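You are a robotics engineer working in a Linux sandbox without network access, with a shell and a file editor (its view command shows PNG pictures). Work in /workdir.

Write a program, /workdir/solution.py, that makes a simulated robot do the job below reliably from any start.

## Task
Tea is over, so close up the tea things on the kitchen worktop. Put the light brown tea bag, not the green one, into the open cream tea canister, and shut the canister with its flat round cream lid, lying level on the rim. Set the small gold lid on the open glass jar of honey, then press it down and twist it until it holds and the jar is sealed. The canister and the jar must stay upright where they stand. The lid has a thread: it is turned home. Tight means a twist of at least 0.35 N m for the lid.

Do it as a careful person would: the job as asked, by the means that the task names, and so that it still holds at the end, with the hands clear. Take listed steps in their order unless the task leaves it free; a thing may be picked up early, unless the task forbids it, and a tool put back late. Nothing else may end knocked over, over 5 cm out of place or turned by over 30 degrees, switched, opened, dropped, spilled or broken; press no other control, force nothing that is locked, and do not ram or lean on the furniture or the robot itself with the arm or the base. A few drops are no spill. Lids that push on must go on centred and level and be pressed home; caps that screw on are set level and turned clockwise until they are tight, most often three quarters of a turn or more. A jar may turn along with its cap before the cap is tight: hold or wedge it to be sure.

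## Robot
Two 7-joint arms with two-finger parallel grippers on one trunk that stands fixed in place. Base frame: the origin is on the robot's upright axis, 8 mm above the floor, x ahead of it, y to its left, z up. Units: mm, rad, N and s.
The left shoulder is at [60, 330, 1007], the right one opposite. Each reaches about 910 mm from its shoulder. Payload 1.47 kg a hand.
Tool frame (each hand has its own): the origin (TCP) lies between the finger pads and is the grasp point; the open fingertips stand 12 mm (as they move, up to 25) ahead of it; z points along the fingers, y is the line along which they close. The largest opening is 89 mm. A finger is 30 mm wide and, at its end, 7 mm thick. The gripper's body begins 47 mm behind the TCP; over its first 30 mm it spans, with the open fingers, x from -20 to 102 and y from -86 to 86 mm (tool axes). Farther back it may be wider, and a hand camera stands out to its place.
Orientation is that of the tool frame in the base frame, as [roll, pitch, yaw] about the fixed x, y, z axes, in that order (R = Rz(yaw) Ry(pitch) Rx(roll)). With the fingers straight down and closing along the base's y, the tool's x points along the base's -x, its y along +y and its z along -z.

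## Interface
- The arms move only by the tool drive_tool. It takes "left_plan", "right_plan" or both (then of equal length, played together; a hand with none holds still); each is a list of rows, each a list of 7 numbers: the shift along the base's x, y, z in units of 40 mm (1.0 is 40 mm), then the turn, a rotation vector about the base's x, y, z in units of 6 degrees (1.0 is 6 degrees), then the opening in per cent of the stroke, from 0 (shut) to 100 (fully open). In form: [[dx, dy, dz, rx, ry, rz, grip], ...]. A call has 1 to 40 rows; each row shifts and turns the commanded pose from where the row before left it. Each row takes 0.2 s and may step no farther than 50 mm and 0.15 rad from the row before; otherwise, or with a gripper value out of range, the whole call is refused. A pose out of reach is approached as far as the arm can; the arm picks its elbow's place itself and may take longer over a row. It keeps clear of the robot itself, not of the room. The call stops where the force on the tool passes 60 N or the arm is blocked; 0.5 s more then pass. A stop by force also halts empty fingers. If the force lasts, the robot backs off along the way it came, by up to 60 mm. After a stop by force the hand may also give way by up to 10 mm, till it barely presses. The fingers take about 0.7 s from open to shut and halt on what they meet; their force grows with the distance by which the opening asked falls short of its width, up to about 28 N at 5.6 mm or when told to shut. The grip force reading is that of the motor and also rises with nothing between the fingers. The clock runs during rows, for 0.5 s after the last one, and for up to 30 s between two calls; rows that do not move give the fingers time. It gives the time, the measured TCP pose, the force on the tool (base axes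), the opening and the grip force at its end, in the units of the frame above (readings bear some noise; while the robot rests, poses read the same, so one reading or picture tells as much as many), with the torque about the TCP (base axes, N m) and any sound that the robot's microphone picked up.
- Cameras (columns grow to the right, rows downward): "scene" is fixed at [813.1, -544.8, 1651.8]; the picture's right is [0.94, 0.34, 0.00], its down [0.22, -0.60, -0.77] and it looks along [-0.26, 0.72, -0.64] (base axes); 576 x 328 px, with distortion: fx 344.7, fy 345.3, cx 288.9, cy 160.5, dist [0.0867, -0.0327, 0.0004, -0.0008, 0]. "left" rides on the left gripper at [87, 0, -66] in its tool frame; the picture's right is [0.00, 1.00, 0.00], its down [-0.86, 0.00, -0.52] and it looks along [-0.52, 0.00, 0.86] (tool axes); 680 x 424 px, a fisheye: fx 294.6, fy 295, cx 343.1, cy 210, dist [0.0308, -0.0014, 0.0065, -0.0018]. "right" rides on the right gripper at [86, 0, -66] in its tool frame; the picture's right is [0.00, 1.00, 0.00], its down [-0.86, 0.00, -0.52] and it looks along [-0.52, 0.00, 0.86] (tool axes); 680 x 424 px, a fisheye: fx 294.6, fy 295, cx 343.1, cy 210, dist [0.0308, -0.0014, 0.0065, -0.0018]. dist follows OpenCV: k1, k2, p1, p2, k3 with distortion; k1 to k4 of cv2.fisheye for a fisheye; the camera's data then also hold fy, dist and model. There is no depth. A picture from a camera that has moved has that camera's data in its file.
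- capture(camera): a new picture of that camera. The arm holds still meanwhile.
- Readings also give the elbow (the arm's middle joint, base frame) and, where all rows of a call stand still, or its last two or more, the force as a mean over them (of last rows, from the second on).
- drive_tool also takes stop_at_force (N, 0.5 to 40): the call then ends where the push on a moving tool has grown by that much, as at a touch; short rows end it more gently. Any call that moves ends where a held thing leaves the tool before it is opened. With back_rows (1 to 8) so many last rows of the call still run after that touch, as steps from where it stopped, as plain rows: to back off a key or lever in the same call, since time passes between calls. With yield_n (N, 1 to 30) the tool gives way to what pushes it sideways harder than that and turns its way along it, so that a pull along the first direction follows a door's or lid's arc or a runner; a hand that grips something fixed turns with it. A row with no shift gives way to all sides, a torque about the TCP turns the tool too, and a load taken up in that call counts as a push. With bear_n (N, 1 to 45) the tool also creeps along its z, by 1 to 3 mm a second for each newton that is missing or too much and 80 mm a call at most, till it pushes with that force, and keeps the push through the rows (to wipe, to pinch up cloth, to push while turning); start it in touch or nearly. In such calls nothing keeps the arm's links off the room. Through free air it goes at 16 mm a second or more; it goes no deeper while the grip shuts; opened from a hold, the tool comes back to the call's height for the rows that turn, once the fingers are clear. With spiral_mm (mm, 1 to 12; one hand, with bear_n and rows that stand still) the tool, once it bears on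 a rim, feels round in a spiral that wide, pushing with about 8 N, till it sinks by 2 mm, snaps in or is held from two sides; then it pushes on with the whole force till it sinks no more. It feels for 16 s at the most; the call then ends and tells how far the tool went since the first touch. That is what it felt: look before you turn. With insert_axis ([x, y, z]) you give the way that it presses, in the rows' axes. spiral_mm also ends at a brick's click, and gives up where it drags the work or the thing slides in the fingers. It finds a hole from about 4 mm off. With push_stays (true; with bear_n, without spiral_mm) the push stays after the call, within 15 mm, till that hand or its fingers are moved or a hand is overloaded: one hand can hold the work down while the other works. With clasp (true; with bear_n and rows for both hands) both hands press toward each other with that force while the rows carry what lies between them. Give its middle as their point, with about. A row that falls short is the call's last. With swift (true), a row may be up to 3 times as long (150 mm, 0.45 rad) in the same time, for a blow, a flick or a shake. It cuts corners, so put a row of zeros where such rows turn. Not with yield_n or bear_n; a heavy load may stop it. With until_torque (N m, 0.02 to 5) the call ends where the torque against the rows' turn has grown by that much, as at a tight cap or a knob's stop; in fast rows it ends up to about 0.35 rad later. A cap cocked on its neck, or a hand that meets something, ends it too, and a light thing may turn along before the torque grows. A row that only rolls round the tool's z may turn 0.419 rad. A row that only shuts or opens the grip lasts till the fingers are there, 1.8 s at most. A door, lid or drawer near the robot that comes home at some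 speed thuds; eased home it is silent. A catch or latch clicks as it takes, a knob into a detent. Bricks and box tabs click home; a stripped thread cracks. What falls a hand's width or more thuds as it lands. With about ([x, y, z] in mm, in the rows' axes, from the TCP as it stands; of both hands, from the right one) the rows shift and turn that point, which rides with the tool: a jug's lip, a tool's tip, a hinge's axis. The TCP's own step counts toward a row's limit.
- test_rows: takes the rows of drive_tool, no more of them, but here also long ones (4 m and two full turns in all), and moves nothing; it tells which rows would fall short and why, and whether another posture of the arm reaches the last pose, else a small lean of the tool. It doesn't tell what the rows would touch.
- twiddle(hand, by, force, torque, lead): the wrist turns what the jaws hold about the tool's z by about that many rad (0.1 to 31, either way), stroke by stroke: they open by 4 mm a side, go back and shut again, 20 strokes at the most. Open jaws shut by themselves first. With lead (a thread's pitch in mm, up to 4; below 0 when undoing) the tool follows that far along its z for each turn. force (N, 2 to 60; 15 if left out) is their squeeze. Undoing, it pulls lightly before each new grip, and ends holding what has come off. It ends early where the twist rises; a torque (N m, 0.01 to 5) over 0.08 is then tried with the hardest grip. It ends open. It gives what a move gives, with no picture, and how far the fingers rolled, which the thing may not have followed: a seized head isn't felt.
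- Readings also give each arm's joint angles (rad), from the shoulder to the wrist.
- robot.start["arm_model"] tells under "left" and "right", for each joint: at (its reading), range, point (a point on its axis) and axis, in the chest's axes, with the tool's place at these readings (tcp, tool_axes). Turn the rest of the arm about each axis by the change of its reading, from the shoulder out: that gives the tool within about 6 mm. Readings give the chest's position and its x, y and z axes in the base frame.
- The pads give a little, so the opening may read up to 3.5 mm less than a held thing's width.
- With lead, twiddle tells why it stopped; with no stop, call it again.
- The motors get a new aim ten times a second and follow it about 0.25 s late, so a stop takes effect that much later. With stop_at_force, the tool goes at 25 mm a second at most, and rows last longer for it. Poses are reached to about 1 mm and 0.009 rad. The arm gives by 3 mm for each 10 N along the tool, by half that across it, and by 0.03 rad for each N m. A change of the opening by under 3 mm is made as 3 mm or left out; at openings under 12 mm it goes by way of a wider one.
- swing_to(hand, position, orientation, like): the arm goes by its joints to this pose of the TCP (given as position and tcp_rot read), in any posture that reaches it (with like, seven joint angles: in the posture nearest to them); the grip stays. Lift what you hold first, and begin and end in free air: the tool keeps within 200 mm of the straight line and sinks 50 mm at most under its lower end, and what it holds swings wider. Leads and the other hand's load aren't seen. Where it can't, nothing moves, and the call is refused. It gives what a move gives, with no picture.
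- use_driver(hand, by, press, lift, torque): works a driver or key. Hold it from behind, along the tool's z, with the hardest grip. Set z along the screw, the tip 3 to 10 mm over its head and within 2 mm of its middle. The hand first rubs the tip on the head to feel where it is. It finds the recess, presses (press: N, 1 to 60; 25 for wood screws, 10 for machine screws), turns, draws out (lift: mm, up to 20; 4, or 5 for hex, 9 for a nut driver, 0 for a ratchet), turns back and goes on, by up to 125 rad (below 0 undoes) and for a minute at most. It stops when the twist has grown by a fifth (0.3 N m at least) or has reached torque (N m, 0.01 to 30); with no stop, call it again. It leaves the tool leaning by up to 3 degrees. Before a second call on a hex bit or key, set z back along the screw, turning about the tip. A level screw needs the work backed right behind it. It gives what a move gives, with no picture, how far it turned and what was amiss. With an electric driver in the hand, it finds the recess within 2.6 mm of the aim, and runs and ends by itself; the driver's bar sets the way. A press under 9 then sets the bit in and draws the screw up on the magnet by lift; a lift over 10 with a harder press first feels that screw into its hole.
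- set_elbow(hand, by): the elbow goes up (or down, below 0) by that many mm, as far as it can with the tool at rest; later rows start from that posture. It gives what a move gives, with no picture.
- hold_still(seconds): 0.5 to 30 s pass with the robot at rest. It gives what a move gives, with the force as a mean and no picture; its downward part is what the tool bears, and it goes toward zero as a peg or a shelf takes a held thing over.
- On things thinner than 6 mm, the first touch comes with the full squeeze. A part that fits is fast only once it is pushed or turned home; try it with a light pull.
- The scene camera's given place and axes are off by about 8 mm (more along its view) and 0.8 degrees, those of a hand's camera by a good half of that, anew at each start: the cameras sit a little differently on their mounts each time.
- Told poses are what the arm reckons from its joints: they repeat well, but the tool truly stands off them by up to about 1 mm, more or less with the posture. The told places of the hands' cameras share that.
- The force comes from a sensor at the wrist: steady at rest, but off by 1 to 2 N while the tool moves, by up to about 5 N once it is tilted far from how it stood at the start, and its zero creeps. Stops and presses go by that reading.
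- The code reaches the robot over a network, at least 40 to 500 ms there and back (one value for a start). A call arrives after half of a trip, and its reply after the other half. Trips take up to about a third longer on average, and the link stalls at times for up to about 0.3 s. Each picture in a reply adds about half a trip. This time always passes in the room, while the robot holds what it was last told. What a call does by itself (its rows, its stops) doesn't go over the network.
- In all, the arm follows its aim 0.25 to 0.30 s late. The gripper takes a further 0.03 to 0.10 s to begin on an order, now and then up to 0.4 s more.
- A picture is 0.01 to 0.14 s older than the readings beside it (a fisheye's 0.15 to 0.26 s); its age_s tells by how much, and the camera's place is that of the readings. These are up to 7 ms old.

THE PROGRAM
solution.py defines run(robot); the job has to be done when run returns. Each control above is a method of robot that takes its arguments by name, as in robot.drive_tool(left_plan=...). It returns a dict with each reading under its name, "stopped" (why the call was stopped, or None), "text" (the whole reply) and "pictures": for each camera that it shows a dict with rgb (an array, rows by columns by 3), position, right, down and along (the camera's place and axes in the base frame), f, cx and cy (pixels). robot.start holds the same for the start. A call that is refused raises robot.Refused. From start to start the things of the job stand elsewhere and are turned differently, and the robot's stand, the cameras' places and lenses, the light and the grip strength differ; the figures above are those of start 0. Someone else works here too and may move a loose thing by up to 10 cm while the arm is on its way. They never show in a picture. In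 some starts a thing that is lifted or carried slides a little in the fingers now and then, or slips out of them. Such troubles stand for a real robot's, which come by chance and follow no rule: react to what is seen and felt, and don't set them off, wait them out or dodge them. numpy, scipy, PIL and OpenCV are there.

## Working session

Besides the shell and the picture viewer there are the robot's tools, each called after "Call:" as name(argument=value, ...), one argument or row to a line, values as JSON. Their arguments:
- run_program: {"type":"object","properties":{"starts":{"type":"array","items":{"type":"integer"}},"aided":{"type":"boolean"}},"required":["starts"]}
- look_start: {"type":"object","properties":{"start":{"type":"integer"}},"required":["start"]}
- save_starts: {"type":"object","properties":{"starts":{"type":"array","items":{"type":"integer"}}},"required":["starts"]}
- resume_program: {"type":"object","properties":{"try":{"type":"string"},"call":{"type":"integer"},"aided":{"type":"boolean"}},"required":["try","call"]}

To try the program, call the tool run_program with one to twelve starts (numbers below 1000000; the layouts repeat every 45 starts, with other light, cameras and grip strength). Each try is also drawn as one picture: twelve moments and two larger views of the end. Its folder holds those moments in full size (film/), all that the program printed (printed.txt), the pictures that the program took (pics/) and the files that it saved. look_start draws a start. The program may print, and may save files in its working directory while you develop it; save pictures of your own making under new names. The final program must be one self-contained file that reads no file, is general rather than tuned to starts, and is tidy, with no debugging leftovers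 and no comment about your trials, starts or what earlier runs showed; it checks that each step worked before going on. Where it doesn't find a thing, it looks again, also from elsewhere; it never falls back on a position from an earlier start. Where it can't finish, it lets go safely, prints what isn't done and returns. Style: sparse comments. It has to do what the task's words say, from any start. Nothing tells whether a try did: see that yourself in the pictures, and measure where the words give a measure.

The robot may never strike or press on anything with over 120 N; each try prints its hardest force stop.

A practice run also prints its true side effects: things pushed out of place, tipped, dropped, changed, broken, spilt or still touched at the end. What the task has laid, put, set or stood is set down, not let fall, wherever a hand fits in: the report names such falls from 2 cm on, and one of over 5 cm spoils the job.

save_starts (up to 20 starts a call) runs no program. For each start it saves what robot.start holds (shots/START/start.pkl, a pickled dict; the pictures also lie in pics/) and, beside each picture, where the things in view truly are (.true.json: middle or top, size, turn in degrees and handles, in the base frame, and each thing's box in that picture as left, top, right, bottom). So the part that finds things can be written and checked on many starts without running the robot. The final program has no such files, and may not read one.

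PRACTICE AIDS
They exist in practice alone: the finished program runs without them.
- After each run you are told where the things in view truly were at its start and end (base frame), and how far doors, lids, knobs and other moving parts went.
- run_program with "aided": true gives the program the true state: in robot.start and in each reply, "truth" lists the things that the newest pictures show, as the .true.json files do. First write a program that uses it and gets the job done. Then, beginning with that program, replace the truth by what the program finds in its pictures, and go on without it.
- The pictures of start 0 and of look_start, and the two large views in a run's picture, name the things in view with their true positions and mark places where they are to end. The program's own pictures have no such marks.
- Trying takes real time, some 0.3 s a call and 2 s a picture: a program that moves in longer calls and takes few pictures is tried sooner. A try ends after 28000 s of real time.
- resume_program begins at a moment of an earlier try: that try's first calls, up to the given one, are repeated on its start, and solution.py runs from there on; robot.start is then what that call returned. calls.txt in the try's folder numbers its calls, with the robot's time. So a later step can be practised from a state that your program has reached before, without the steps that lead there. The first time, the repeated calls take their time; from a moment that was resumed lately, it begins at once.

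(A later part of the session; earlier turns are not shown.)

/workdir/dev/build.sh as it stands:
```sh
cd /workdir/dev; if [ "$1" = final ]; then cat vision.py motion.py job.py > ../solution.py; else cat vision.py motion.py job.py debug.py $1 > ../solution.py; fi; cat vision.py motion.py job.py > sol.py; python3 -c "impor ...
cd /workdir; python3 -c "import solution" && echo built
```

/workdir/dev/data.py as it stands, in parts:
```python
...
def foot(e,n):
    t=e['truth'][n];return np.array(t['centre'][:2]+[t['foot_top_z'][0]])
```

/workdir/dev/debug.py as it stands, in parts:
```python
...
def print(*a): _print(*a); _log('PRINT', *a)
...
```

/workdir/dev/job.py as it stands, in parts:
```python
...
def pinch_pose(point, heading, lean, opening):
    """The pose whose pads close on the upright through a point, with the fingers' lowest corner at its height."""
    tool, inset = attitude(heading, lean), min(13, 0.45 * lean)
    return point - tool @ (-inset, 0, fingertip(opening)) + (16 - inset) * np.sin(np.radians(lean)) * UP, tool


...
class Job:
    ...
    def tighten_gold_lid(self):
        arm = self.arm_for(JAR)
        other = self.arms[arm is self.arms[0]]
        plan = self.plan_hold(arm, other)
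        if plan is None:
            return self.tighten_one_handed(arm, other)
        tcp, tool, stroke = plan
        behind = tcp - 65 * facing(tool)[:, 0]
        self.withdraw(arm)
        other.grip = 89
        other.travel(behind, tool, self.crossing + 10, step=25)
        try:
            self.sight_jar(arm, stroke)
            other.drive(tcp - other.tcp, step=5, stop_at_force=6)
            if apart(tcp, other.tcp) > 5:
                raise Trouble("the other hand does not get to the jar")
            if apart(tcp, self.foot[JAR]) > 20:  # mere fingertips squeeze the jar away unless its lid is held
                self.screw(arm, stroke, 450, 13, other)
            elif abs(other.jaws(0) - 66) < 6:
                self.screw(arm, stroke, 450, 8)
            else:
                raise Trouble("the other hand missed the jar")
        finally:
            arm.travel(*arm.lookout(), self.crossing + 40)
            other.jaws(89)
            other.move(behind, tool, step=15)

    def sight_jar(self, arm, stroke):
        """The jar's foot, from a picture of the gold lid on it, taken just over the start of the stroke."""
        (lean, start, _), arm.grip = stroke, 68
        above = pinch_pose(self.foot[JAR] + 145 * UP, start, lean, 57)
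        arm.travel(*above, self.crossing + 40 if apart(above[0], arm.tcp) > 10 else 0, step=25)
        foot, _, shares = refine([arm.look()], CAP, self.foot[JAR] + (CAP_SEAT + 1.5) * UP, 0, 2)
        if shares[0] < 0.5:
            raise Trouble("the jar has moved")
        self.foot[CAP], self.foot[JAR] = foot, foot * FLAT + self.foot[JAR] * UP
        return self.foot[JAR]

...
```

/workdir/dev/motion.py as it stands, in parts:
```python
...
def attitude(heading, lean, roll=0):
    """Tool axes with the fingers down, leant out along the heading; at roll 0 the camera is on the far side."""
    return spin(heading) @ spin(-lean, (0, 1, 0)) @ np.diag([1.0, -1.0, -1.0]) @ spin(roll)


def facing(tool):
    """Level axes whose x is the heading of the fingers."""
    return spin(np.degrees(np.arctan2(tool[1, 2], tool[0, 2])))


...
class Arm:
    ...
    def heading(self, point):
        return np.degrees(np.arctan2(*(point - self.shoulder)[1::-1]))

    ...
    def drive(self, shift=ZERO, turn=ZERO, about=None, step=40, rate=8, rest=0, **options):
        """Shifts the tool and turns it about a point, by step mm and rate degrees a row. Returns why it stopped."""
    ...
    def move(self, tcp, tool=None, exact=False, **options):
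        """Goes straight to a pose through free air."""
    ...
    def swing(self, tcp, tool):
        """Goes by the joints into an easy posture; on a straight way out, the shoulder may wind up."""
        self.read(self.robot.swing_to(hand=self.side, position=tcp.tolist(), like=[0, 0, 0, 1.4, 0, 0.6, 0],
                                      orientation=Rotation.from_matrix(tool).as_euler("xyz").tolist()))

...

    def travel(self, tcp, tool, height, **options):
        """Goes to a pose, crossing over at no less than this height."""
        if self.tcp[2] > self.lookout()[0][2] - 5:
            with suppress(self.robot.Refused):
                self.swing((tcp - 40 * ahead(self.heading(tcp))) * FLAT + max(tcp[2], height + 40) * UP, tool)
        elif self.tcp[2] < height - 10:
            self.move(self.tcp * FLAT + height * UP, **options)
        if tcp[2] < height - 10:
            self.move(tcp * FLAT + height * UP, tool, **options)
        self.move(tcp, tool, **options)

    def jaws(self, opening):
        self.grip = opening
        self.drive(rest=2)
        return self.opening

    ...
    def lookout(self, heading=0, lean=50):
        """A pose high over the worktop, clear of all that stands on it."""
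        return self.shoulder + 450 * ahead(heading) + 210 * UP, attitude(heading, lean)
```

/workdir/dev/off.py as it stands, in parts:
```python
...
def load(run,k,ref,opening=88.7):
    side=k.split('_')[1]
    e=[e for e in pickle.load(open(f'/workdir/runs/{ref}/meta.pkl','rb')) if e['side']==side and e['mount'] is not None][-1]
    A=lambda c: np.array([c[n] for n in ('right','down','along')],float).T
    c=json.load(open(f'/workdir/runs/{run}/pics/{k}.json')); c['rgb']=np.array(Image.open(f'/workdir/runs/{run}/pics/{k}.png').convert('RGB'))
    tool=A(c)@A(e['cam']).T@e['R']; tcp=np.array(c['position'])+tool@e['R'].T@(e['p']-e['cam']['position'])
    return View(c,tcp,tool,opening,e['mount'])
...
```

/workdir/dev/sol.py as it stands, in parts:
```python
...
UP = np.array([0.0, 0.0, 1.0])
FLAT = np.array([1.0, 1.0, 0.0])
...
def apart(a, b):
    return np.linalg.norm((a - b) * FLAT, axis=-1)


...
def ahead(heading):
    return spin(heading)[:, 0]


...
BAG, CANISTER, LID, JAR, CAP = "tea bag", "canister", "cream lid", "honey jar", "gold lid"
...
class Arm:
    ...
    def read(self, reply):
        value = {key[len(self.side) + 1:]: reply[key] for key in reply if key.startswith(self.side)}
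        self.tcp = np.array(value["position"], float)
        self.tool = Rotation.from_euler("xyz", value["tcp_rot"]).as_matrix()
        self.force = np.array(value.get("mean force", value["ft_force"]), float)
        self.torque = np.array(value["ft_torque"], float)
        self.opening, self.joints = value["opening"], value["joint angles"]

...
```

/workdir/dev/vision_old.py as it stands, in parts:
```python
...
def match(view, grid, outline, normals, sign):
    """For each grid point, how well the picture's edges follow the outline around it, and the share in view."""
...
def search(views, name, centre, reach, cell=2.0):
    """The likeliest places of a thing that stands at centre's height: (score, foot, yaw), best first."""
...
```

```bash
cd /workdir/dev; sed -n "318,432p" ../runs/107_start61112/log.txt | sed -E 's/<tighten\S*//; s/ G [0-9.]+//; s/<g<screw//; s/ Tz \S+//' | cut -c1-175 | awk 'NR<=32 || /CALL/ || NR>100'; grep -h "plan_hold" ../runs/0[89]*/log.txt ../runs/10*/log.txt | sed -E 's/.*\), array\(//' | awk '{print}' | sed -E 's/[][(),]/ /g' | awk '{print $1}' | sort -n | uniq -c
```

```text
l move<screw p [ 676.    39.4 1042.8] d [0. 0. 0.] F [ 0.   0.  -0.2] op 68.4 q [ 0.1  1.3 -0.2  0.3 -1.6 -1.3  1.6] 
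l screw p [ 671.8   27.  1041.5] d [ -4.2 -12.4  -1.3] F [ 1.3  3.5 -2.3] op 68.8 q [-0.8  1.1  1.5  1.8 -2.5  0.3  1.4] 
l move<screw p [ 680.8   29.1 1043.5] d [9.  2.1 2. ] F [-0.2 -0.3 -0.5] op 68.4 q [-0.8  1.1  1.4  1.8 -2.5  0.2  1.4] 
l move<screw p [ 683.7   32.3 1042.4] d [ 2.9  3.2 -1.1] F [-0.2 -0.1 -0.6] op 68.4 q [-0.8  1.1  1.4  1.8 -2.5  0.2  1.4] 
l jaws<make_stroke p [ 681.6   30.  1043.1] d [-2.1 -2.3  0.7] F [-2.3 -1.2  0.5] op 56.6 q [-0.8  1.1  1.4  1.8 -2.5  0.2  1.4] 
l press<make_stroke p [ 681.1   29.9 1043.1] d [-0.5 -0.1  0. ] F [-2.  -0.9  5. ] op 56.6 q [-0.8  1.1  1.4  1.8 -2.5  0.2  1.4] 
l press<make_stroke p [ 681.1   29.6 1043. ] d [ 0.  -0.3 -0.1] F [-2.   0.2  6.6] op 56.6 q [-0.8  1.1  1.4  1.8 -2.5  0.2  1.4] 
l make_stroke p [ 682.3   30.8 1043.1] d [1.2 1.2 0.1] F [-7.8 -4.1  7.5] op 56.6 q [-0.4  1.   0.9  1.2 -2.3 -0.7  1.4] 
l make_stroke p [ 671.9   36.7 1043.7] d [-10.4   5.9   0.6] F [ 0.  -0.3  0.9] op 56.6 q [ 0.1  1.2  0.   0.5 -1.8 -1.3  1.5] ): the torque grew by the amount asked; th
l make_stroke p [ 671.9   36.7 1043.7] d [0. 0. 0.] F [ 0.2 -0.2  0.5] op 56.6 q [ 0.1  1.2  0.   0.5 -1.8 -1.3  1.5] 
l jaws<make_stroke p [ 671.9   36.7 1043.7] d [0. 0. 0.] F [-0.1 -0.   0.1] op 67.6 q [ 0.1  1.2  0.   0.5 -1.8 -1.3  1.5] 
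CALL make_stroke 278:0
l move<screw p [ 671.8   36.9 1042.4] d [-0.1  0.2 -1.3] F [-0.2 -0.1 -0.1] op 67.6 q [ 0.   1.2  0.1  0.5 -1.9 -1.3  1.5] 
l screw p [ 672.2   23.6 1045.9] d [  0.4 -13.3   3.5] F [9.7 5.  6.2] op 69.5 q [-0.1  0.5  0.4  2.  -0.6 -0.7  0.2] 
l move<screw p [ 676.5   24.1 1045.3] d [ 4.3  0.5 -0.6] F [ 0.7 -0.3  8.8] op 69.5 q [-0.1  0.5  0.4  2.  -0.7 -0.6  0.2] 
l move<screw p [ 679.6   25.5 1045. ] d [ 3.1  1.4 -0.3] F [-5.6 -5.2 10.7] op 69.9 q [-0.1  0.5  0.5  2.  -0.7 -0.6  0.2] 
l move<screw p [ 681.2   27.  1044.9] d [ 1.6  1.5 -0.1] F [-9.  -9.4 12.9] op 71.1 q [-0.1  0.5  0.5  2.  -0.7 -0.6  0.2] 
l move<screw p [ 681.6   28.2 1045.1] d [0.4 1.2 0.2] F [ -9.4 -13.   15.8] op 71.4 q [-0.1  0.5  0.4  2.  -0.7 -0.6  0.2] 
l jaws<screw p [ 681.6   28.3 1045.1] d [0.  0.1 0. ] F [ -9.7 -12.7  15.8] op 71.4 q [-0.1  0.5  0.4  2.  -0.7 -0.6  0.2] 
l move<screw p [ 682.5   29.4 1044.9] d [ 0.9  1.1 -0.2] F [-12.2 -15.5  18.1] op 72.6 q [-0.1  0.5  0.5  2.  -0.7 -0.6  0.2] 
l move<screw p [ 682.9   29.9 1044.9] d [0.4 0.5 0. ] F [-12.  -17.5  20.5] op 73.0 q [-0.1  0.5  0.5  2.  -0.7 -0.6  0.2] 
l move<screw p [ 682.9   30.8 1044.7] d [ 0.   0.9 -0.2] F [-13.1 -17.   23.2] op 73.0 q [-0.1  0.5  0.5  2.  -0.7 -0.6  0.2] 
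l move<screw p [ 695.5   55.8 1062.1] d [12.6 25.  17.4] F [-3.1 -1.5  0.3] op 68.4 q [-0.2  0.5  0.5  2.  -0.7 -0.5  0.3] 
l move<screw p [ 684.7   34.  1082. ] d [-10.8 -21.8  19.9] F [ 0.  -0.4 -0.3] op 67.6 q [-0.2  0.4  0.5  1.9 -0.8 -0.5  0.4] 
l move<travel p [ 684.9   34.3 1167. ] d [ 0.2  0.3 85. ] F [-0.1 -0.3 -0.3] op 67.6 q [-0.6  0.5  1.   1.8 -1.3 -0.2  0.7] 
l move<travel p [ 511.4  330.3 1217.4] d [-173.5  296.    50.4] F [-0.3 -0.8 -0.4] op 67.6 q [-2.1  0.9  2.5  2.2 -1.   1.   0.7] 
r jaws p [669.6  27.2 983.9] d [-22.2  14.3  -0.3] F [ 1.4 -0.1  1. ] op 88.9 q [-0.6  1.1  1.4  1.8  0.5  0.1 -1.7] 
r move p [668.2 -46.7 982.8] d [ -1.4 -73.9  -1.1] F [1.4 0.1 0.3] op 88.9 q [-0.8  1.1  1.4  1.9  0.5  0.2 -1.7] 
PRINT Trouble: the left arm does not reach
r move<travel<withdraw<let_go<guarded<accomplish<r p [ 668.1  -47.7 1128.1] d [ -0.1  -1.  145.3] F [1.6 0.  0.3] op 88.9 q [-0.9  0.8  1.5  1.8  0.6  0.4 -1.5] 
r move<travel<withdraw<let_go<guarded<accomplish<r p [ 509.3 -329.1 1217.3] d [-158.8 -281.4   89.2] F [ 0.8  0.6 -0.1] op 88.9 q [-2.8  0.7  2.9  2.3 -0.4  0.6  0.3] 
l move<travel<views_of<is_on<gold_lid_is_on<g<jar_ p [ 625.2  -22.3 1127. ] d [ 33.7 -21.2 -41. ] F [-0.2 -0.5  0.1] op 88.9 q [ 0.3  0.2  0.3  1.6 -0.2  0.8  0.2] 
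CALL gold_lid_is_on True
CALL jar_is_sealed False
CALL plan_hold (array([-3.4, -9.4, 66. ]), array([  65. ,  -46.9, -101.9]), 'left')
CALL sight_jar (array([nan, nan, nan]), [np.float64(0.9943687951926029)])
CALL sight_jar (array([nan, nan, nan]), [np.float64(0.9861111111111112)])
CALL make_stroke 316:74
CALL gold_lid_is_on True
l move<push_down<feel_lid<g<jar_is_sealed<g<guarde p [ 657.5   25.2 1077.6] d [-0.2  0.4 13.7] F [-0.5 -0.5  0.1] op 0.0 q [ 0.3  0.3  0.2  1.5 -0.1  0.9  0.1] 
l move<push_down<feel_lid<g<jar_is_sealed<g<guarde p [ 685.2   25.4 1076.9] d [27.7  0.2 -0.7] F [-0.4 -0.4  0. ] op 0.0 q [ 0.3  0.4  0.2  1.3 -0.1  1.   0. ] 
l touch<push_down<feel_lid<g<jar_is_sealed<g<guard p [ 685.5   25.7 1064. ] d [  0.3   0.3 -12.9] F [-0.5 -0.2  0.9] op 0.0 q [ 0.3  0.4  0.2  1.3 -0.1  0.9  0. ] ): the force
l touch<push_down<feel_lid<g<jar_is_sealed<g<guard p [ 685.5   25.8 1064. ] d [0.  0.1 0. ] F [-0.5 -0.3  0.8] op 0.0 q [ 0.3  0.4  0.2  1.3 -0.1  0.9  0. ] : the force on the
l move<push_down<feel_lid<g<jar_is_sealed<g<guarde p [ 685.4   25.8 1076.8] d [-0.1  0.  12.8] F [-0.4 -0.3  0.1] op 0.0 q [ 0.3  0.4  0.2  1.3 -0.1  1.   0. ] 
l move<push_down<feel_lid<g<jar_is_sealed<g<guarde p [ 673.3    3.4 1077.9] d [-12.1 -22.4   1.1] F [-0.3 -0.3  0.1] op 0.0 q [ 0.3  0.4  0.2  1.3 -0.1  1.   0.1] 
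l touch<push_down<feel_lid<g<jar_is_sealed<g<guard p [ 673.     3.2 1063.8] d [ -0.3  -0.2 -14.1] F [-0.8 -0.2  0.6] op 0.0 q [ 0.3  0.4  0.2  1.3 -0.1  0.9  0.1] ): the force
l touch<push_down<feel_lid<g<jar_is_sealed<g<guard p [ 672.8    3.2 1063.8] d [-0.2  0.   0. ] F [-0.5 -0.2  0.9] op 0.0 q [ 0.3  0.4  0.2  1.3 -0.1  0.9  0.1] : the force on 
l move<push_down<feel_lid<g<jar_is_sealed<g<guarde p [ 673.2    2.2 1076.9] d [ 0.4 -1.  13.1] F [-0.4 -0.5 -0.2] op 0.0 q [ 0.3  0.4  0.2  1.3 -0.1  1.   0.1] 
CALL feel_lid [2.4 2.5 2.3]
CALL jar_is_sealed True
l move<travel<withdraw<let_go<run<run p [ 672.9    1.3 1128. ] d [-0.3 -0.9 51.1] F [-0.4 -0.4  0. ] op 0.0 q [ 0.3  0.5  0.2  1.1 -0.1  1.1  0.1] 
l move<travel<withdraw<let_go<run<run p [ 509.4  330.8 1216.5] d [-163.5  329.5   88.5] F [ 0.  -0.6 -0.6] op 0.0 q [ 0.1 -0.7 -0.   2.3 -0.1  0.6  0. ] 
PRINT Done. The gold lid took a twist of 0.74 N m.
      2 CALL
      4 5.
      1 15.
      2 55.
     14 65.
      5 75.
```

```bash
cd /workdir/dev; cat > x14.py <<'E'

def run(robot):
    print(robot.start['text'][:1100])
    print([(t['name'], t['centre'], t['tilt']) for t in robot.start.get('truth', []) if 'honey' in t['name']])
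E
sh build.sh x14.py; sed -n "300,318p" ../runs/107_start61112/log.txt | sed -E 's/<tighten\S*//; s/ G [0-9.]+//; s/<g<screw//; s/ Tz \S+//' | cut -c1-175; grep CALL.make ../runs/107_start61112/log.txt | tr '\n' ' '; ls ../shots | wc -l
```

```text
built
l press<make_stroke p [ 683.6   32.4 1042.1] d [ 0.  -0.1 -0.1] F [-0.3  0.2  4.1] op 57.4 q [ 0.4  0.5 -0.3  1.9 -0.8 -0.8  0.6] 
l press<make_stroke p [ 683.6   32.4 1042.1] d [0. 0. 0.] F [-0.4  0.5  6. ] op 57.4 q [ 0.4  0.5 -0.3  1.9 -0.8 -0.8  0.6] 
l make_stroke p [ 689.    36.2 1041.4] d [ 5.4  3.8 -0.7] F [-0.3 -0.4  7. ] op 57.4 q [ 0.2  0.8 -0.2  1.2 -1.5 -1.1  1.1] 
l make_stroke p [ 684.7   39.2 1041.1] d [-4.3  3.  -0.3] F [0.1 0.2 0.5] op 57.4 q [ 0.1  1.2 -0.2  0.4 -1.6 -1.3  1.5] ): the torque grew by the amount asked; th
l make_stroke p [ 684.8   39.3 1041.1] d [0.1 0.1 0. ] F [-0.1  0.2  0.4] op 57.4 q [ 0.1  1.2 -0.2  0.4 -1.6 -1.3  1.5] 
l jaws<make_stroke p [ 684.8   39.3 1041.1] d [0. 0. 0.] F [-0.1  0.2  0.1] op 68.0 q [ 0.1  1.2 -0.2  0.4 -1.6 -1.3  1.5] 
CALL make_stroke 205:-1
l move<screw p [ 684.9   39.3 1041.9] d [0.1 0.  0.8] F [ 0.   0.  -0.2] op 68.0 q [ 0.1  1.2 -0.2  0.4 -1.6 -1.3  1.5] 
l screw p [ 676.4   29.4 1041.8] d [-8.5 -9.9 -0.1] F [-0.2  0.2 -0.3] op 68.0 q [ 0.4  0.5 -0.2  2.  -0.7 -0.8  0.5] 
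l move<screw p [ 683.9   31.8 1042.8] d [7.5 2.4 1. ] F [ 0.   0.  -0.5] op 68.0 q [ 0.4  0.5 -0.2  1.9 -0.8 -0.7  0.6] 
l jaws<make_stroke p [ 683.4   30.7 1043.3] d [-0.5 -1.1  0.5] F [-1.9 -1.1 -0.1] op 57.8 q [ 0.4  0.5 -0.2  1.9 -0.8 -0.7  0.6] 
l press<make_stroke p [ 682.9   30.9 1043.2] d [-0.5  0.2 -0.1] F [-1.1 -1.6  4.3] op 57.8 q [ 0.4  0.5 -0.2  1.9 -0.8 -0.7  0.6] 
l press<make_stroke p [ 682.5   30.7 1043.2] d [-0.4 -0.2  0. ] F [-1.4 -0.7  6.1] op 57.8 q [ 0.4  0.5 -0.2  1.9 -0.8 -0.7  0.6] 
l make_stroke p [ 686.2   33.7 1042.7] d [ 3.7  3.  -0.5] F [-3.4 -3.2  5.2] op 57.4 q [ 0.1  0.8 -0.1  1.2 -1.5 -1.1  1.2] 
l make_stroke p [ 676.1   39.5 1042.8] d [-10.1   5.8   0.1] F [ 0.2 -0.9  0.7] op 57.8 q [ 0.1  1.3 -0.2  0.3 -1.6 -1.3  1.6] ): the torque grew by the amount asked; th
l make_stroke p [ 676.    39.4 1042.8] d [-0.1 -0.1  0. ] F [ 0.5 -0.4  0.5] op 57.8 q [ 0.1  1.3 -0.2  0.3 -1.6 -1.3  1.6] 
l jaws<make_stroke p [ 676.    39.4 1042.8] d [0. 0. 0.] F [ 0.1 -0.  -0.1] op 68.4 q [ 0.1  1.3 -0.2  0.3 -1.6 -1.3  1.6] 
CALL make_stroke 241:-1
l move<screw p [ 676.    39.4 1042.8] d [0. 0. 0.] F [ 0.   0.  -0.2] op 68.4 q [ 0.1  1.3 -0.2  0.3 -1.6 -1.3  1.6] 
CALL make_stroke 0:-2 CALL make_stroke 34:2 CALL make_stroke 69:-4 CALL make_stroke 103:4 CALL make_stroke 137:1 CALL make_stroke 171:-2 CALL make_stroke 205:-1 CALL make_stroke 241:-1 CALL make_stroke 278:0 CALL make_stroke 316:74 63
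```

Call:
resume_program(
  try="106_start61112",
  call=214,
  aided=true,
)

```text
start 61112: the program ran to its end; ended at 329 s after 0 calls; force stops 0; side effects: s clover honey jar is still touched; picture: runs/108_start61112/film.png
truly, at the start (base frame, mm): breakfast tea bag middle [670.0, 242.0, 921.0], turned 3.0 degrees; tea canister middle [799.0, 268.0, 985.0], turned 3.0 degrees; tea canister lid middle [692.0, 393.0, 931.0], turned 3.0 degrees; clover honey jar middle [697.0, 23.0, 974.0], turned -70.0 degrees
truly, at the end (base frame, mm): tea canister middle [812.0, 261.0, 985.0], turned 2.0 degrees; tea canister lid middle [813.0, 261.0, 1058.0], turned -13.0 degrees; clover honey jar middle [695.0, 22.0, 974.0], turned -70.0 degrees; lid middle [695.0, 22.0, 1029.0], turned -11.0 degrees; large glass board middle [750.0, -155.0, 915.0], turned 3.0 degrees; desert magnet middle [557.0, -4.0, 713.0], turned -87.0 degrees; small glass board middle [732.0, 334.0, 915.0], turned 2.0 degrees; brown mug middle [978.0, 209.0, 1187.0], turned -67.0 degrees; glacier magnet middle [566.0, -189.0, 743.0], turned -87.0 degrees; white jug middle [1033.0, -10.0, 1018.0], turned 83.0 degrees; white mug middle [975.0, 237.0, 997.0], turned -92.0 degrees; grey mug middle [1045.0, 164.0, 1087.0], turned 8.0 degrees; vineyard magnet middle [551.0, 126.0, 640.0], turned -87.0 degrees; safari magnet middle [560.0, -65.0, 618.0], turned -87.0 degrees; mug tree middle [1027.0, 215.0, 1088.0], turned 3.0 degrees; reef magnet middle [566.0, -180.0, 648.0], turned -87.0 degrees
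truly, parts that move: kettle lid turns from 0 (shut) to 82 (open) degrees: -0 at the start, -0 to -0 on the way, -0 at the end; cutlery unit right drawer slides from 0 (shut) to 417 (open) mm: 0 at the start, 0 to 0 on the way, 0 at the end; cutlery unit left drawer slides from 0 (shut) to 417 (open) mm: 0 at the start, 0 to 0 on the way, 0 at the end
t: 328.5
left_position: [694.4, 36.7, 1132.1]
left_tcp_rot: [-3.14, -1.318, -1.187]
left_ft_force: [0.0, -0.5, -0.3]
left_ft_torque: [0.0, -0.01, 0.01]
left_opening: 68.0
left_gripper_force: 0.0
left_joint angles: [0.148, 1.063, -0.34, 0.452, -1.576, -1.22, 1.752]
left_elbow: [340.0, 305.9, 1106.1]
left hand out of reach, approached as far as the arm can: row 1 (row 1: the arm is stretched; short by 36.0 mm and 0.017 rad)
right_position: [691.8, 13.4, 984.0]
right_tcp_rot: [3.138, -1.28, 1.211]
right_ft_force: [0.7, 0.5, 0.1]
right_ft_torque: [0.07, 0.03, 0.13]
right_opening: 66.5
right_gripper_force: 23.7
right_joint angles: [-0.59, 1.082, 1.326, 1.766, 0.511, 0.157, -1.677]
right_elbow: [307.9, -434.9, 1133.0]
left joints allow a turn about the tool's z of: [4.887, -1.396]
chest position: [-0.1, -0.0, 1006.9]
chest axes: [[1.0, 0.0, 0.0], [0.0, 1.0, 0.0], [0.0, 0.0, 1.0]]
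stops so far: 1
[('clover honey jar', [695.0, 22.0, 974.0], 0)]
```

Call:
resume_program(
  try="106_start61112",
  call=201,
  aided=true,
)

```text
start 61112: the program ran to its end; ended at 317 s after 0 calls; force stops 0; side effects: s clover honey jar is still touched; picture: runs/109_start61112/film.png
truly, at the start (base frame, mm): breakfast tea bag middle [670.0, 242.0, 921.0], turned 3.0 degrees; tea canister middle [799.0, 268.0, 985.0], turned 3.0 degrees; tea canister lid middle [692.0, 393.0, 931.0], turned 3.0 degrees; clover honey jar middle [697.0, 23.0, 974.0], turned -70.0 degrees
truly, at the end (base frame, mm): tea canister middle [812.0, 261.0, 985.0], turned 2.0 degrees; tea canister lid middle [813.0, 261.0, 1058.0], turned -13.0 degrees; clover honey jar middle [695.0, 22.0, 974.0], turned -70.0 degrees; lid middle [695.0, 22.0, 1029.0], turned -13.0 degrees; large glass board middle [750.0, -155.0, 915.0], turned 3.0 degrees; desert magnet middle [557.0, -4.0, 713.0], turned -87.0 degrees; small glass board middle [732.0, 334.0, 915.0], turned 2.0 degrees; glacier magnet middle [566.0, -189.0, 743.0], turned -87.0 degrees; white jug middle [1033.0, -10.0, 1018.0], turned 83.0 degrees; white mug middle [975.0, 237.0, 997.0], turned -92.0 degrees; brown mug middle [978.0, 209.0, 1187.0], turned -67.0 degrees; grey mug middle [1045.0, 164.0, 1087.0], turned 8.0 degrees; vineyard magnet middle [551.0, 126.0, 640.0], turned -87.0 degrees; safari magnet middle [560.0, -65.0, 618.0], turned -87.0 degrees; mug tree middle [1027.0, 215.0, 1088.0], turned 3.0 degrees; reef magnet middle [566.0, -180.0, 648.0], turned -87.0 degrees
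truly, parts that move: kettle lid turns from 0 (shut) to 82 (open) degrees: -0 at the start, -0 to -0 on the way, -0 at the end; cutlery unit right drawer slides from 0 (shut) to 417 (open) mm: 0 at the start, 0 to 0 on the way, 0 at the end; cutlery unit left drawer slides from 0 (shut) to 417 (open) mm: 0 at the start, 0 to 0 on the way, 0 at the end
t: 317.4
left_position: [690.7, 38.5, 1044.1]
left_tcp_rot: [-3.114, -1.326, -1.253]
left_ft_force: [0.1, -0.5, -0.1]
left_ft_torque: [0.03, 0.01, 0.0]
left_opening: 68.0
left_gripper_force: 0.0
left_joint angles: [0.054, 1.449, -0.316, -0.052, -1.585, -1.218, 1.848]
left_elbow: [357.0, 329.9, 993.1]
left hand out of reach, approached as far as the arm can: row 2 (row 2: joint 4 at its end (1 is at the shoulder); short by 3.0 mm and 0.122 rad)
right_position: [691.9, 13.4, 983.9]
right_tcp_rot: [3.137, -1.276, 1.213]
right_ft_force: [0.9, -0.3, 0.0]
right_ft_torque: [0.03, 0.08, 0.13]
right_opening: 66.5
right_gripper_force: 23.7
right_joint angles: [-0.588, 1.08, 1.325, 1.765, 0.511, 0.157, -1.676]
right_elbow: [307.9, -433.9, 1134.0]
left joints allow a turn about the tool's z of: [4.887, -1.222]
chest position: [-0.1, -0.0, 1006.9]
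chest axes: [[1.0, 0.0, 0.0], [0.0, 1.0, 0.0], [0.0, 0.0, 1.0]]
stops so far: 1
[('clover honey jar', [695.0, 22.0, 974.0], 0)]
```

```bash
cd /workdir/dev; cat > st.py <<'E'
import glob,re,sys,numpy as np
rows=[]
for f in sorted(glob.glob('/workdir/runs/*/log.txt')):
    run=f.split('/')[-2]
    if int(run[:3])<int(sys.argv[1]): continue
    L=open(f).read().split('\n')
    ph=[l for l in L if l.startswith('CALL plan_hold')]
    if not ph: continue
    qs=[np.array(re.search(r' q \[([^\]]*)\]',l).group(1).split(),float) for l in L if re.match(r'[lr] (jaws<)?make_stroke',l) and l[0]==('l' if 'left' in ph[0] else 'r')]
    if not qs: continue
    qs=np.array(qs); ms=[l.split()[-1] for l in L if l.startswith('CALL make_stroke')]
    m=re.findall(r'array\(\[([^\]]*)\]',ph[0])
    rows.append((int(run.split('start')[1])%45,run,[np.round(np.array(x.split(','),float)).astype(int).tolist() for x in m],ph[0][-8:-2],'q4 %.1f..%.1f q6 %.1f..%.1f'%(qs[:,3].min(),qs[:,3].max(),qs[:,5].min(),qs[:,5].max()),ms[1:2],ms[-1],sum('PRINT Trouble' in l for l in L)))
for r in sorted(rows): print(*r)
E
python3 st.py 60 | awk '{k=$1; c[k]++; if (c[k]<=2) print}' | cut -c1-150
```

```text
0 072_start405 [[-5, 9, 66], [65, 83, 28]] 'right q4 1.3..1.8 q6 -0.7..1.0 ['55:1'] 271:59 0
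1 070_start316 [] old No q4 1.9..2.0 q6 0.9..1.0 ['55:4'] 276:6 0
1 070_start361 [] old No q4 1.9..2.0 q6 0.9..1.0 ['55:2'] 275:4 0
2 072_start407 [[-4, -9, 66], [75, -41, -91]]  'left q4 0.4..1.9 q6 -1.3..-0.7 ['34:-0'] 281:74 0
2 089_start3377 [[-4, -9, 66], [75, -41, -91]]  'left q4 0.4..1.9 q6 -1.3..-0.7 ['25:-11'] 268:53 0
3 072_start408 [[-6, 8, 66], [55, 100, 45]] 'right q4 1.3..2.1 q6 0.1..1.2 ['55:1'] 269:56 1
3 089_start2118 [[-6, 8, 66], [55, 100, 45]] 'right q4 1.3..2.1 q6 0.1..1.2 ['55:-0'] 271:80 0
4 072_start409 [[-4, 9, 66], [65, 76, 21]] 'right q4 1.4..1.9 q6 -0.7..1.0 ['55:-1'] 273:71 0
5 072_start410 [[-4, 9, 66], [65, 76, 21]] 'right q4 1.3..1.8 q6 -0.6..1.1 ['55:0'] 271:57 0
6 072_start411 [[-9, 5, 46], [15, -6, -56]] 'right q4 1.2..1.5 q6 1.1..1.4 ['50:1'] 270:62 0
7 073_start412 [[-3, -10, 66], [65, -45, -100]]  'left q4 1.1..1.9 q6 0.5..1.8 ['55:-6'] 273:75 1
8 073_start413 [[-4, 9, 66], [65, 76, 20]] 'right q4 1.2..1.6 q6 -0.6..0.9 ['55:1'] 270:70 0
9 073_start414 [[-5, 9, 66], [65, 83, 28]] 'right q4 1.3..1.8 q6 -0.6..1.0 ['55:5'] 259:63 0
10 087_start460 [[-6, 8, 66], [65, 88, 33]] 'right q4 1.2..1.9 q6 -0.4..1.2 ['55:-0'] 265:55 0
11 073_start416 [[-4, 9, 66], [55, 85, 30]] 'right q4 1.5..2.1 q6 0.2..1.3 ['55:-6'] 274:59 0
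12 073_start417 [[-5, 9, 66], [65, 79, 24]] 'right q4 1.3..1.7 q6 -0.1..1.0 ['55:2'] 274:75 0
13 073_start418 [[-4, 9, 66], [55, 84, 29]] 'right q4 1.3..1.9 q6 -0.0..0.9 ['55:1'] 271:73 0
14 073_start419 [[-6, 8, 66], [65, 91, 36]] 'right q4 1.1..1.8 q6 0.0..1.3 ['55:5'] 268:66 0
15 073_start420 [[-4, 9, 66], [65, 78, 24]] 'right q4 1.2..1.8 q6 -0.6..1.1 ['55:-7'] 259:81 0
16 073_start421 [[-8, 6, 46], [5, -9, -64]] 'right q4 1.5..1.6 q6 1.3..1.4 ['55:-1'] 274:77 1
17 073_start422 [[-7, 7, 66], [65, 94, 39]] 'right q4 1.5..2.1 q6 0.3..1.3 ['55:-2'] 275:58 3
17 087_start467 [[-7, 7, 66], [65, 94, 39]] 'right q4 1.5..2.1 q6 0.3..1.4 ['55:-2'] 274:57 0
18 073_start423 [[-8, 5, 46], [15, -8, -58]] 'right q4 1.2..1.5 q6 1.0..1.3 ['50:-0'] 269:75 0
19 086_start424 [[-8, 6, 46], [5, -4, -59]] 'right q4 1.6..1.7 q6 1.2..1.3 ['55:-2'] 270:52 0
20 086_start425 [[-8, 6, 46], [5, -4, -59]] 'right q4 1.6..1.7 q6 1.3..1.4 ['55:-2'] 270:77 0
21 086_start426 [[-6, 8, 66], [65, 68, 23]] 'right q4 1.3..1.7 q6 -0.3..0.7 ['45:1'] 276:60 0
22 086_start427 [[-6, 8, 66], [65, 86, 31]] 'right q4 1.3..1.9 q6 -0.5..1.1 ['55:-3'] 271:90 1
23 086_start428 [[-4, 9, 66], [75, 66, 20]] 'right q4 1.0..1.3 q6 0.1..0.9 ['45:7'] 261:80 0
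24 086_start429 [[-4, 9, 66], [65, 63, 8]] 'right q4 1.2..1.5 q6 -0.2..0.6 ['55:3'] 260:79 0
25 086_start430 [[-7, 7, 66], [65, 95, 40]] 'right q4 1.5..2.1 q6 0.3..1.3 ['55:5'] 275:63 0
26 086_start431 [[-8, 6, 46], [5, -10, -65]] 'right q4 1.7..1.8 q6 1.2..1.3 ['55:3'] 272:53 0
27 086_start432 [[-7, 7, 46], [15, -21, -71]] 'right q4 1.3..1.6 q6 1.1..1.4 ['50:-1'] 268:61 0
28 086_start433 [[-8, 6, 46], [5, -10, -65]] 'right q4 1.6..1.7 q6 1.2..1.3 ['55:1'] 259:72 0
29 086_start434 [[-5, 8, 66], [65, 86, 31]] 'right q4 1.2..1.9 q6 0.2..1.3 ['55:-1'] 274:59 0
30 086_start435 [[-4, 9, 66], [65, 70, 15]] 'right q4 1.3..1.8 q6 -0.6..0.9 ['55:3'] 272:78 0
31 087_start436 [[-24, 18, 66], [75, 46, 26]] 'right q4 1.0..1.2 q6 -0.3..0.3 ['20:-1'] 260:67 0
32 087_start437 [[-7, 7, 66], [65, 96, 41]] 'right q4 1.2..2.0 q6 0.3..1.4 ['55:3'] 274:63 0
33 087_start438 [[-8, 9, 66], [75, 60, 35]] 'right q4 1.1..1.3 q6 -0.1..0.7 ['25:1'] 267:56 0
34 087_start439 [[-4, 9, 66], [65, 69, 14]] 'right q4 1.2..1.8 q6 -0.4..0.8 ['55:5'] 262:55 0
35 087_start440 [[-3, 9, 66], [65, 72, 17]] 'right q4 1.4..1.9 q6 -0.6..1.0 ['55:4'] 274:66 0
36 087_start441 [[-7, 8, 66], [65, 93, 38]] 'right q4 1.3..1.8 q6 -0.1..1.1 ['55:7'] 273:59 0
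37 070_start352 [] old No q4 1.8..1.9 q6 1.0..1.1 ['55:2'] 275:-1 0
37 070_start397 [] old No q4 1.8..1.9 q6 1.0..1.1 ['55:-0'] 275:-3 0
38 087_start443 [[-7, 7, 66], [65, 96, 41]] 'right q4 1.5..2.1 q6 0.3..1.3 ['55:-3'] 268:54 0
39 087_start444 [[-3, 9, 66], [55, 84, 28]] 'right q4 1.6..2.2 q6 -0.1..1.0 ['55:1'] 276:54 0
40 072_start400 [[-4, 9, 66], [65, 66, 11]] 'right q4 1.1..1.5 q6 -0.2..0.8 ['55:-1'] 263:83 0
41 072_start401 [[-6, 8, 66], [65, 86, 31]] 'right q4 1.3..2.0 q6 -0.6..1.2 ['55:6'] 271:57 1
42 072_start402 [[-3, -10, 66], [65, -44, -99]]  'left q4 1.1..1.9 q6 0.4..1.7 ['55:-4'] 271:61 0
43 072_start403 [[-9, 5, 46], [15, -4, -54]] 'right q4 1.2..1.5 q6 1.1..1.4 ['50:2'] 269:78 0
44 072_start404 [[-4, 9, 66], [65, 79, 24]] 'right q4 1.1..1.7 q6 -0.4..0.9 ['55:3'] 266:64 0
```

Call:
resume_program(
  try="106_start61112",
  call=217,
)

```text
start 61112: the program ran to its end; ended at 336 s after 0 calls; force stops 0; side effects: s clover honey jar was pushed out of place; s clover honey jar is still touched; picture: runs/110_start61112/film.png
truly, at the start (base frame, mm): breakfast tea bag middle [670.0, 242.0, 921.0], turned 3.0 degrees; tea canister middle [799.0, 268.0, 985.0], turned 3.0 degrees; tea canister lid middle [692.0, 393.0, 931.0], turned 3.0 degrees; clover honey jar middle [697.0, 23.0, 974.0], turned -70.0 degrees
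truly, at the end (base frame, mm): tea canister middle [812.0, 261.0, 985.0], turned 2.0 degrees; tea canister lid middle [813.0, 261.0, 1058.0], turned -13.0 degrees; clover honey jar middle [515.0, -331.0, 1204.0], turned -136.0 degrees; lid middle [536.0, -331.0, 1255.0], turned -81.0 degrees; small glass board middle [732.0, 334.0, 915.0], turned 2.0 degrees; large glass board middle [750.0, -155.0, 915.0], turned 3.0 degrees
t: 336.3
left_position: [509.5, 330.6, 1216.9]
left_tcp_rot: [-3.128, -0.871, -0.023]
left_ft_force: [-0.1, -1.0, -0.4]
left_ft_torque: [0.11, -0.05, 0.11]
left_opening: 68.0
left_gripper_force: 0.0
left_joint angles: [-0.15, -0.236, 0.099, 1.649, -3.063, -0.857, 3.06]
left_elbow: [44.0, 321.9, 1304.1]
right_position: [510.0, -331.2, 1216.4]
right_tcp_rot: [-3.14, -0.876, -0.003]
right_ft_force: [1.0, 0.3, -4.1]
right_ft_torque: [-0.03, 0.05, -0.03]
right_opening: 66.5
right_gripper_force: 23.7
right_joint angles: [-2.677, 0.702, 2.801, 2.299, -0.482, 0.668, 0.349]
right_elbow: [-67.1, -412.9, 1263.0]
right joints allow a turn about the tool's z of: [1.571, -3.84]
chest position: [-0.1, -0.1, 1006.9]
chest axes: [[1.0, -0.0001, -0.0001], [0.0001, 1.0, 0.0], [0.0001, 0.0, 1.0]]
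stops so far: 1
[]
```

```bash
cd /workdir/runs; for r in 073_start412 072_start402 072_start405 072_start408 073_start422 086_start428 087_start436 087_start438 072_start411 086_start431 107_start61112; do echo $r $(grep -E "^[lr] jaws<make_stroke" $r/log.txt | grep -E "op (5[0-9]|6[0-9])" | sed -E 's/^(.).* q (\[[^]]*\]).*/\1\2/' | awk 'NR<=2{printf "%s ",$0} {a=b;b=$0} END{print "..",a,b}'); done; cd ../dev; python3 - <<'E'
import pickle
s=pickle.load(open('/workdir/shots/0/start.pkl','rb'))
print(s['arm_model']['left'])
E
```

```text
073_start412 l[ 1. 0.2 -0.6 1.9 1.8 0.5 -1.9] l[ 0.4 0.8 -0.6 1.1 1.5 1.7 -1.9] .. l[ 1. 0.2 -0.7 1.9 1.8 0.5 -1.9] l[ 1. 0.2 -0.7 1.9 1.8 0.6 -1.9]
072_start402 l[ 1. 0.3 -0.7 1.9 1.8 0.5 -1.9] l[ 0.4 0.8 -0.5 1.1 1.5 1.7 -1.9] .. l[ 0.9 0.2 -0.5 1.9 1.8 0.4 -1.9] l[ 0.8 0.2 -0.5 1.9 1.8 0.5 -1.9]
072_start405 r[-0.4 0.9 0.9 1.3 0.5 0.9 -1.6] r[-0.4 0.7 1.2 1.8 1. -0.5 -1.5] .. r[-0.3 0.8 0.7 1.3 0.7 1. -1.7] r[-0.3 0.8 0.8 1.4 0.8 0.9 -1.7]
072_start408 r[-0.5 0.8 1. 1.3 0.4 1.2 -1.6] r[-0.6 0.2 1.1 2. 0.9 0.1 -1.3] .. r[-0.5 0.8 1. 1.3 0.3 1.2 -1.6] r[-0.5 0.7 1. 1.4 0.4 1.1 -1.5]
073_start422 r[-0.5 0.6 0.7 1.5 0.8 1.3 -1.9] r[-0.5 0. 0.8 2.1 1.8 0.3 -2. ] .. r[-0.5 0.6 0.7 1.5 0.8 1.3 -1.9] r[-0.6 0.5 0.7 1.6 0.9 1.2 -1.9]
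086_start428 r[-0.1 0.9 0.6 1.1 1. 0.7 -1.7] r[ 0.5 0.7 -0.1 1.1 2.9 0.1 -2.8] .. r[ 0.1 0.9 0.1 1. 1.4 0.9 -1.8] r[ 0.1 0.7 0.2 1.3 1.6 0.6 -2. ]
087_start436 r[-0.3 1.1 1. 1.1 0.5 0.2 -1.4] l[ 0.3 1.4 0.6 0.5 -0. 0.1 -0.6] .. l[ 0.4 1.4 0.6 0.4 0. 0.1 -0.6] r[-0.2 1. 0.9 1.1 0.9 -0.1 -1.7]
087_start438 r[-0.3 1. 0.8 1.1 0.8 0.6 -1.7] r[-0.4 1. 1.1 1.3 1.1 -0.1 -2. ] .. r[-0.3 1. 0.7 1.1 0.9 0.7 -1.7] r[-0.3 0.9 0.8 1.2 1. 0.5 -1.8]
072_start411 r[ 0.4 0.3 -0.2 1.5 -0. 1.1 0.4] r[ 0.5 0.5 -0.3 1.2 -0.1 1.4 1.3] .. r[ 0.4 0.3 -0.1 1.5 -0. 1.1 0.4] r[ 0.4 0.3 -0.1 1.5 -0.1 1.1 0.4]
086_start431 r[ 0. 0. 0.1 1.8 -0. 1.2 0.4] r[ 0.1 0.1 0.1 1.8 -0.1 1.3 1.4] .. r[ 0.1 0. 0.1 1.8 -0. 1.2 0.4] r[ 0.1 0. 0.1 1.8 -0. 1.2 0.4]
107_start61112 l[ 0.7 0.6 -0.6 1.9 -0.8 -0.9 0.8] l[ 0.1 1.2 -0.4 0.5 -1.4 -1.3 1.5] .. l[ 1. 0.3 -0.7 1.9 1.8 0.5 -1.9] l[ 0.9 0.3 -0.7 1.9 1.7 0.7 -1.9]
{'at': [0.96552, -0.44, -0.17907, 1.43379, -0.08866, 2.13977, -2.38482], 'range': [[-3.05433, 3.05433], [-2.02458, 2.05949], [-3.05433, 3.05433], [-0.05236, 3.15905], [-3.05433, 3.05433], [-1.65806, 3.10669], [-3.05433, 3.05433]], 'point': [[60.0, 330.0, 0.0], [60.0, 330.0, 0.0], [-11.0, 432.6, 265.1], [23.3, 399.5, 287.1], [208.0, 235.5, 536.6], [208.0, 235.5, 536.6], [263.3, 183.3, 439.6]], 'axis': [[0.0, 0.0, -1.0], [0.8223, 0.569, 0.0], [0.2424, -0.3503, -0.9047], [0.7174, 0.6925, -0.0759], [-0.6139, 0.577, -0.5387], [0.6855, 0.7281, -0.0013], [0.0009, 0.001, 1.0]], 'slides': [False, False, False, False, False, False, False], 'tcp': [263.1, 183.1, 289.8], 'tool_axes': [[-1.0, -0.0016, 0.0009], [-0.0016, 1.0, -0.001], [-0.0009, -0.001, -1.0]]}
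```

```bash
cd /workdir/dev; cat > x14.py <<'E'

def run(robot):
    arm = Arm(robot, 'left')
    print(arm.tcp, arm.joints)
    for n in (4, 7, 8, 12):
        r = robot.test_rows(left_plan=[[0, 0, 0, 0, 0, -5 / 6, 76]] * n)
        print(n, {k: v for k, v in r.items() if k not in ('pictures',)})
E
sh build.sh x14.py
```

```text
built
```

Call:
resume_program(
  try="106_start61112",
  call=187,
)

```text
start 61112: the program ran to its end; ended at 296 s after 4 calls; force stops 0; side effects: s clover honey jar is still touched; picture: runs/111_start61112/film.png
truly, at the start (base frame, mm): breakfast tea bag middle [670.0, 242.0, 921.0], turned 3.0 degrees; tea canister middle [799.0, 268.0, 985.0], turned 3.0 degrees; tea canister lid middle [692.0, 393.0, 931.0], turned 3.0 degrees; clover honey jar middle [697.0, 23.0, 974.0], turned -70.0 degrees
truly, at the end (base frame, mm): tea canister middle [812.0, 261.0, 985.0], turned 2.0 degrees; tea canister lid middle [813.0, 261.0, 1058.0], turned -13.0 degrees; clover honey jar middle [695.0, 22.0, 974.0], turned -70.0 degrees; lid middle [695.0, 22.0, 1030.0], turned 22.0 degrees; large glass board middle [750.0, -155.0, 915.0], turned 3.0 degrees; desert magnet middle [557.0, -4.0, 713.0], turned -87.0 degrees; small glass board middle [732.0, 334.0, 915.0], turned 2.0 degrees; glacier magnet middle [566.0, -189.0, 743.0], turned -87.0 degrees; white jug middle [1033.0, -10.0, 1018.0], turned 83.0 degrees; white mug middle [975.0, 237.0, 997.0], turned -92.0 degrees; brown mug middle [978.0, 209.0, 1187.0], turned -67.0 degrees; vineyard magnet middle [551.0, 126.0, 640.0], turned -87.0 degrees; grey mug middle [1045.0, 164.0, 1087.0], turned 8.0 degrees; safari magnet middle [560.0, -65.0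, 618.0], turned -87.0 degrees; mug tree middle [1027.0, 215.0, 1088.0], turned 3.0 degrees; reef magnet middle [566.0, -180.0, 648.0], turned -87.0 degrees
truly, parts that move: kettle lid turns from 0 (shut) to 82 (open) degrees: -0 at the start, -0 to -0 on the way, -0 at the end; cutlery unit right drawer slides from 0 (shut) to 417 (open) mm: 0 at the start, 0 to 0 on the way, 0 at the end; cutlery unit left drawer slides from 0 (shut) to 417 (open) mm: 0 at the start, 0 to 0 on the way, 0 at the end
[ 682.7   30.8 1043.3] [0.815, 0.611, -0.778, 1.861, -0.834, -0.916, 0.918]
4 {'stopped': None, 'text': 'every row is in reach', 'every row is in reach': ''}
7 {'stopped': None, 'text': 'every row is in reach', 'every row is in reach': ''}
8 {'stopped': None, 'text': 'every row is in reach', 'every row is in reach': ''}
12 {'stopped': None, 'text': 'every row is in reach', 'every row is in reach': ''}
```

```bash
cd /workdir/dev; python3 - <<'E'
m=open('motion.py').read()
m=m.replace('''    def travel(self, tcp, tool, height, **options):
        """Goes to a pose, crossing over at no less than this height."""
        if self.tcp[2] > self.lookout()[0][2] - 5:
            with suppress(self.robot.Refused):
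                self.swing((tcp - 40 * ahead(self.heading(tcp))) * FLAT + max(tcp[2], height + 40) * UP, tool)
''','''    def travel(self, tcp, tool, height, via=None, **options):
        """Goes to a pose, crossing over at no less than this height, in the posture that suits the tool axes via."""
        if self.tcp[2] > self.lookout()[0][2] - 5:
            near = (tcp - 40 * ahead(self.heading(tcp))) * FLAT + max(tcp[2], height + 40) * UP
            with suppress(self.robot.Refused):
                self.swing(near, tool if via is None else via)
''')
open('motion.py','w').write(m)
j=open('job.py').read()
j=j.replace('''        finally:
            arm.travel(*arm.lookout(), self.crossing + 40)
            other.jaws(89)
''','''        finally:
            with suppress(*self.troubles):
                arm.travel(*arm.lookout(), self.crossing + 40)
            other.jaws(89)
''')
j=j.replace('''        (lean, start, _), arm.grip = stroke, 68
        above = pinch_pose(self.foot[JAR] + 145 * UP, start, lean, 57)
        arm.travel(*above, self.crossing + 40 if apart(above[0], arm.tcp) > 10 else 0, step=25)
''','''        (lean, start, end), arm.grip = stroke, 68
        tcp, tool = pinch_pose(self.foot[JAR] + 145 * UP, start, lean, 57)
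        hardest = attitude(max(start, end, key=lambda heading: abs(heading - arm.heading(tcp))), lean)
        arm.travel(tcp, tool, self.crossing + 40 if apart(tcp, arm.tcp) > 10 else 0, via=hardest, step=25)
''')
open('job.py','w').write(j)
E
cat x3.py; cat > x14.py <<'E'

def run(robot):
    arm, other = Arm(robot, 'left'), Arm(robot, 'right')
    arm.jaws(68); arm.move(arm.tcp + 100 * UP); arm.move(*arm.lookout())
    other.grip = 0
    other.drive(turn=-45 * UP, about=np.array([695, 22, 980.]), rate=3)
    other.jaws(89); other.move(other.tcp - 70 * facing(other.tool)[:, 0])
E
sh build.sh x14.py
```

```text
def _run(robot):
    job = Job(robot)
    job.find_things()
    print(job.accomplish(job.set_on_gold_lid, job.gold_lid_is_on), 'rel', (_T['lid']['yaw'] - _T[_N[JAR]]['yaw']) % 360)
    print(job.accomplish(job.tighten_gold_lid, job.jar_is_sealed), job.twist, 'rel', (_T['lid']['yaw'] - _T[_N[JAR]]['yaw']) % 360)
    job.let_go()
built
```

Call:
resume_program(
  try="106_start61112",
  call=187,
)

```text
start 61112: the program ran to its end; ended at 308 s after 6 calls; force stops 0; side effects: none; picture: runs/112_start61112/film.png
truly, at the start (base frame, mm): breakfast tea bag middle [670.0, 242.0, 921.0], turned 3.0 degrees; tea canister middle [799.0, 268.0, 985.0], turned 3.0 degrees; tea canister lid middle [692.0, 393.0, 931.0], turned 3.0 degrees; clover honey jar middle [697.0, 23.0, 974.0], turned -70.0 degrees
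truly, at the end (base frame, mm): tea canister middle [812.0, 261.0, 985.0], turned 2.0 degrees; tea canister lid middle [813.0, 261.0, 1058.0], turned -13.0 degrees; clover honey jar middle [695.0, 21.0, 974.0], turned -114.0 degrees; lid middle [695.0, 21.0, 1030.0], turned -22.0 degrees; large glass board middle [750.0, -155.0, 915.0], turned 3.0 degrees; small glass board middle [732.0, 334.0, 915.0], turned 2.0 degrees; white jug middle [1033.0, -10.0, 1018.0], turned 83.0 degrees; white mug middle [975.0, 237.0, 997.0], turned -92.0 degrees
```

```bash
cd /workdir/dev; sh build.sh x3.py
```

```text
built
```

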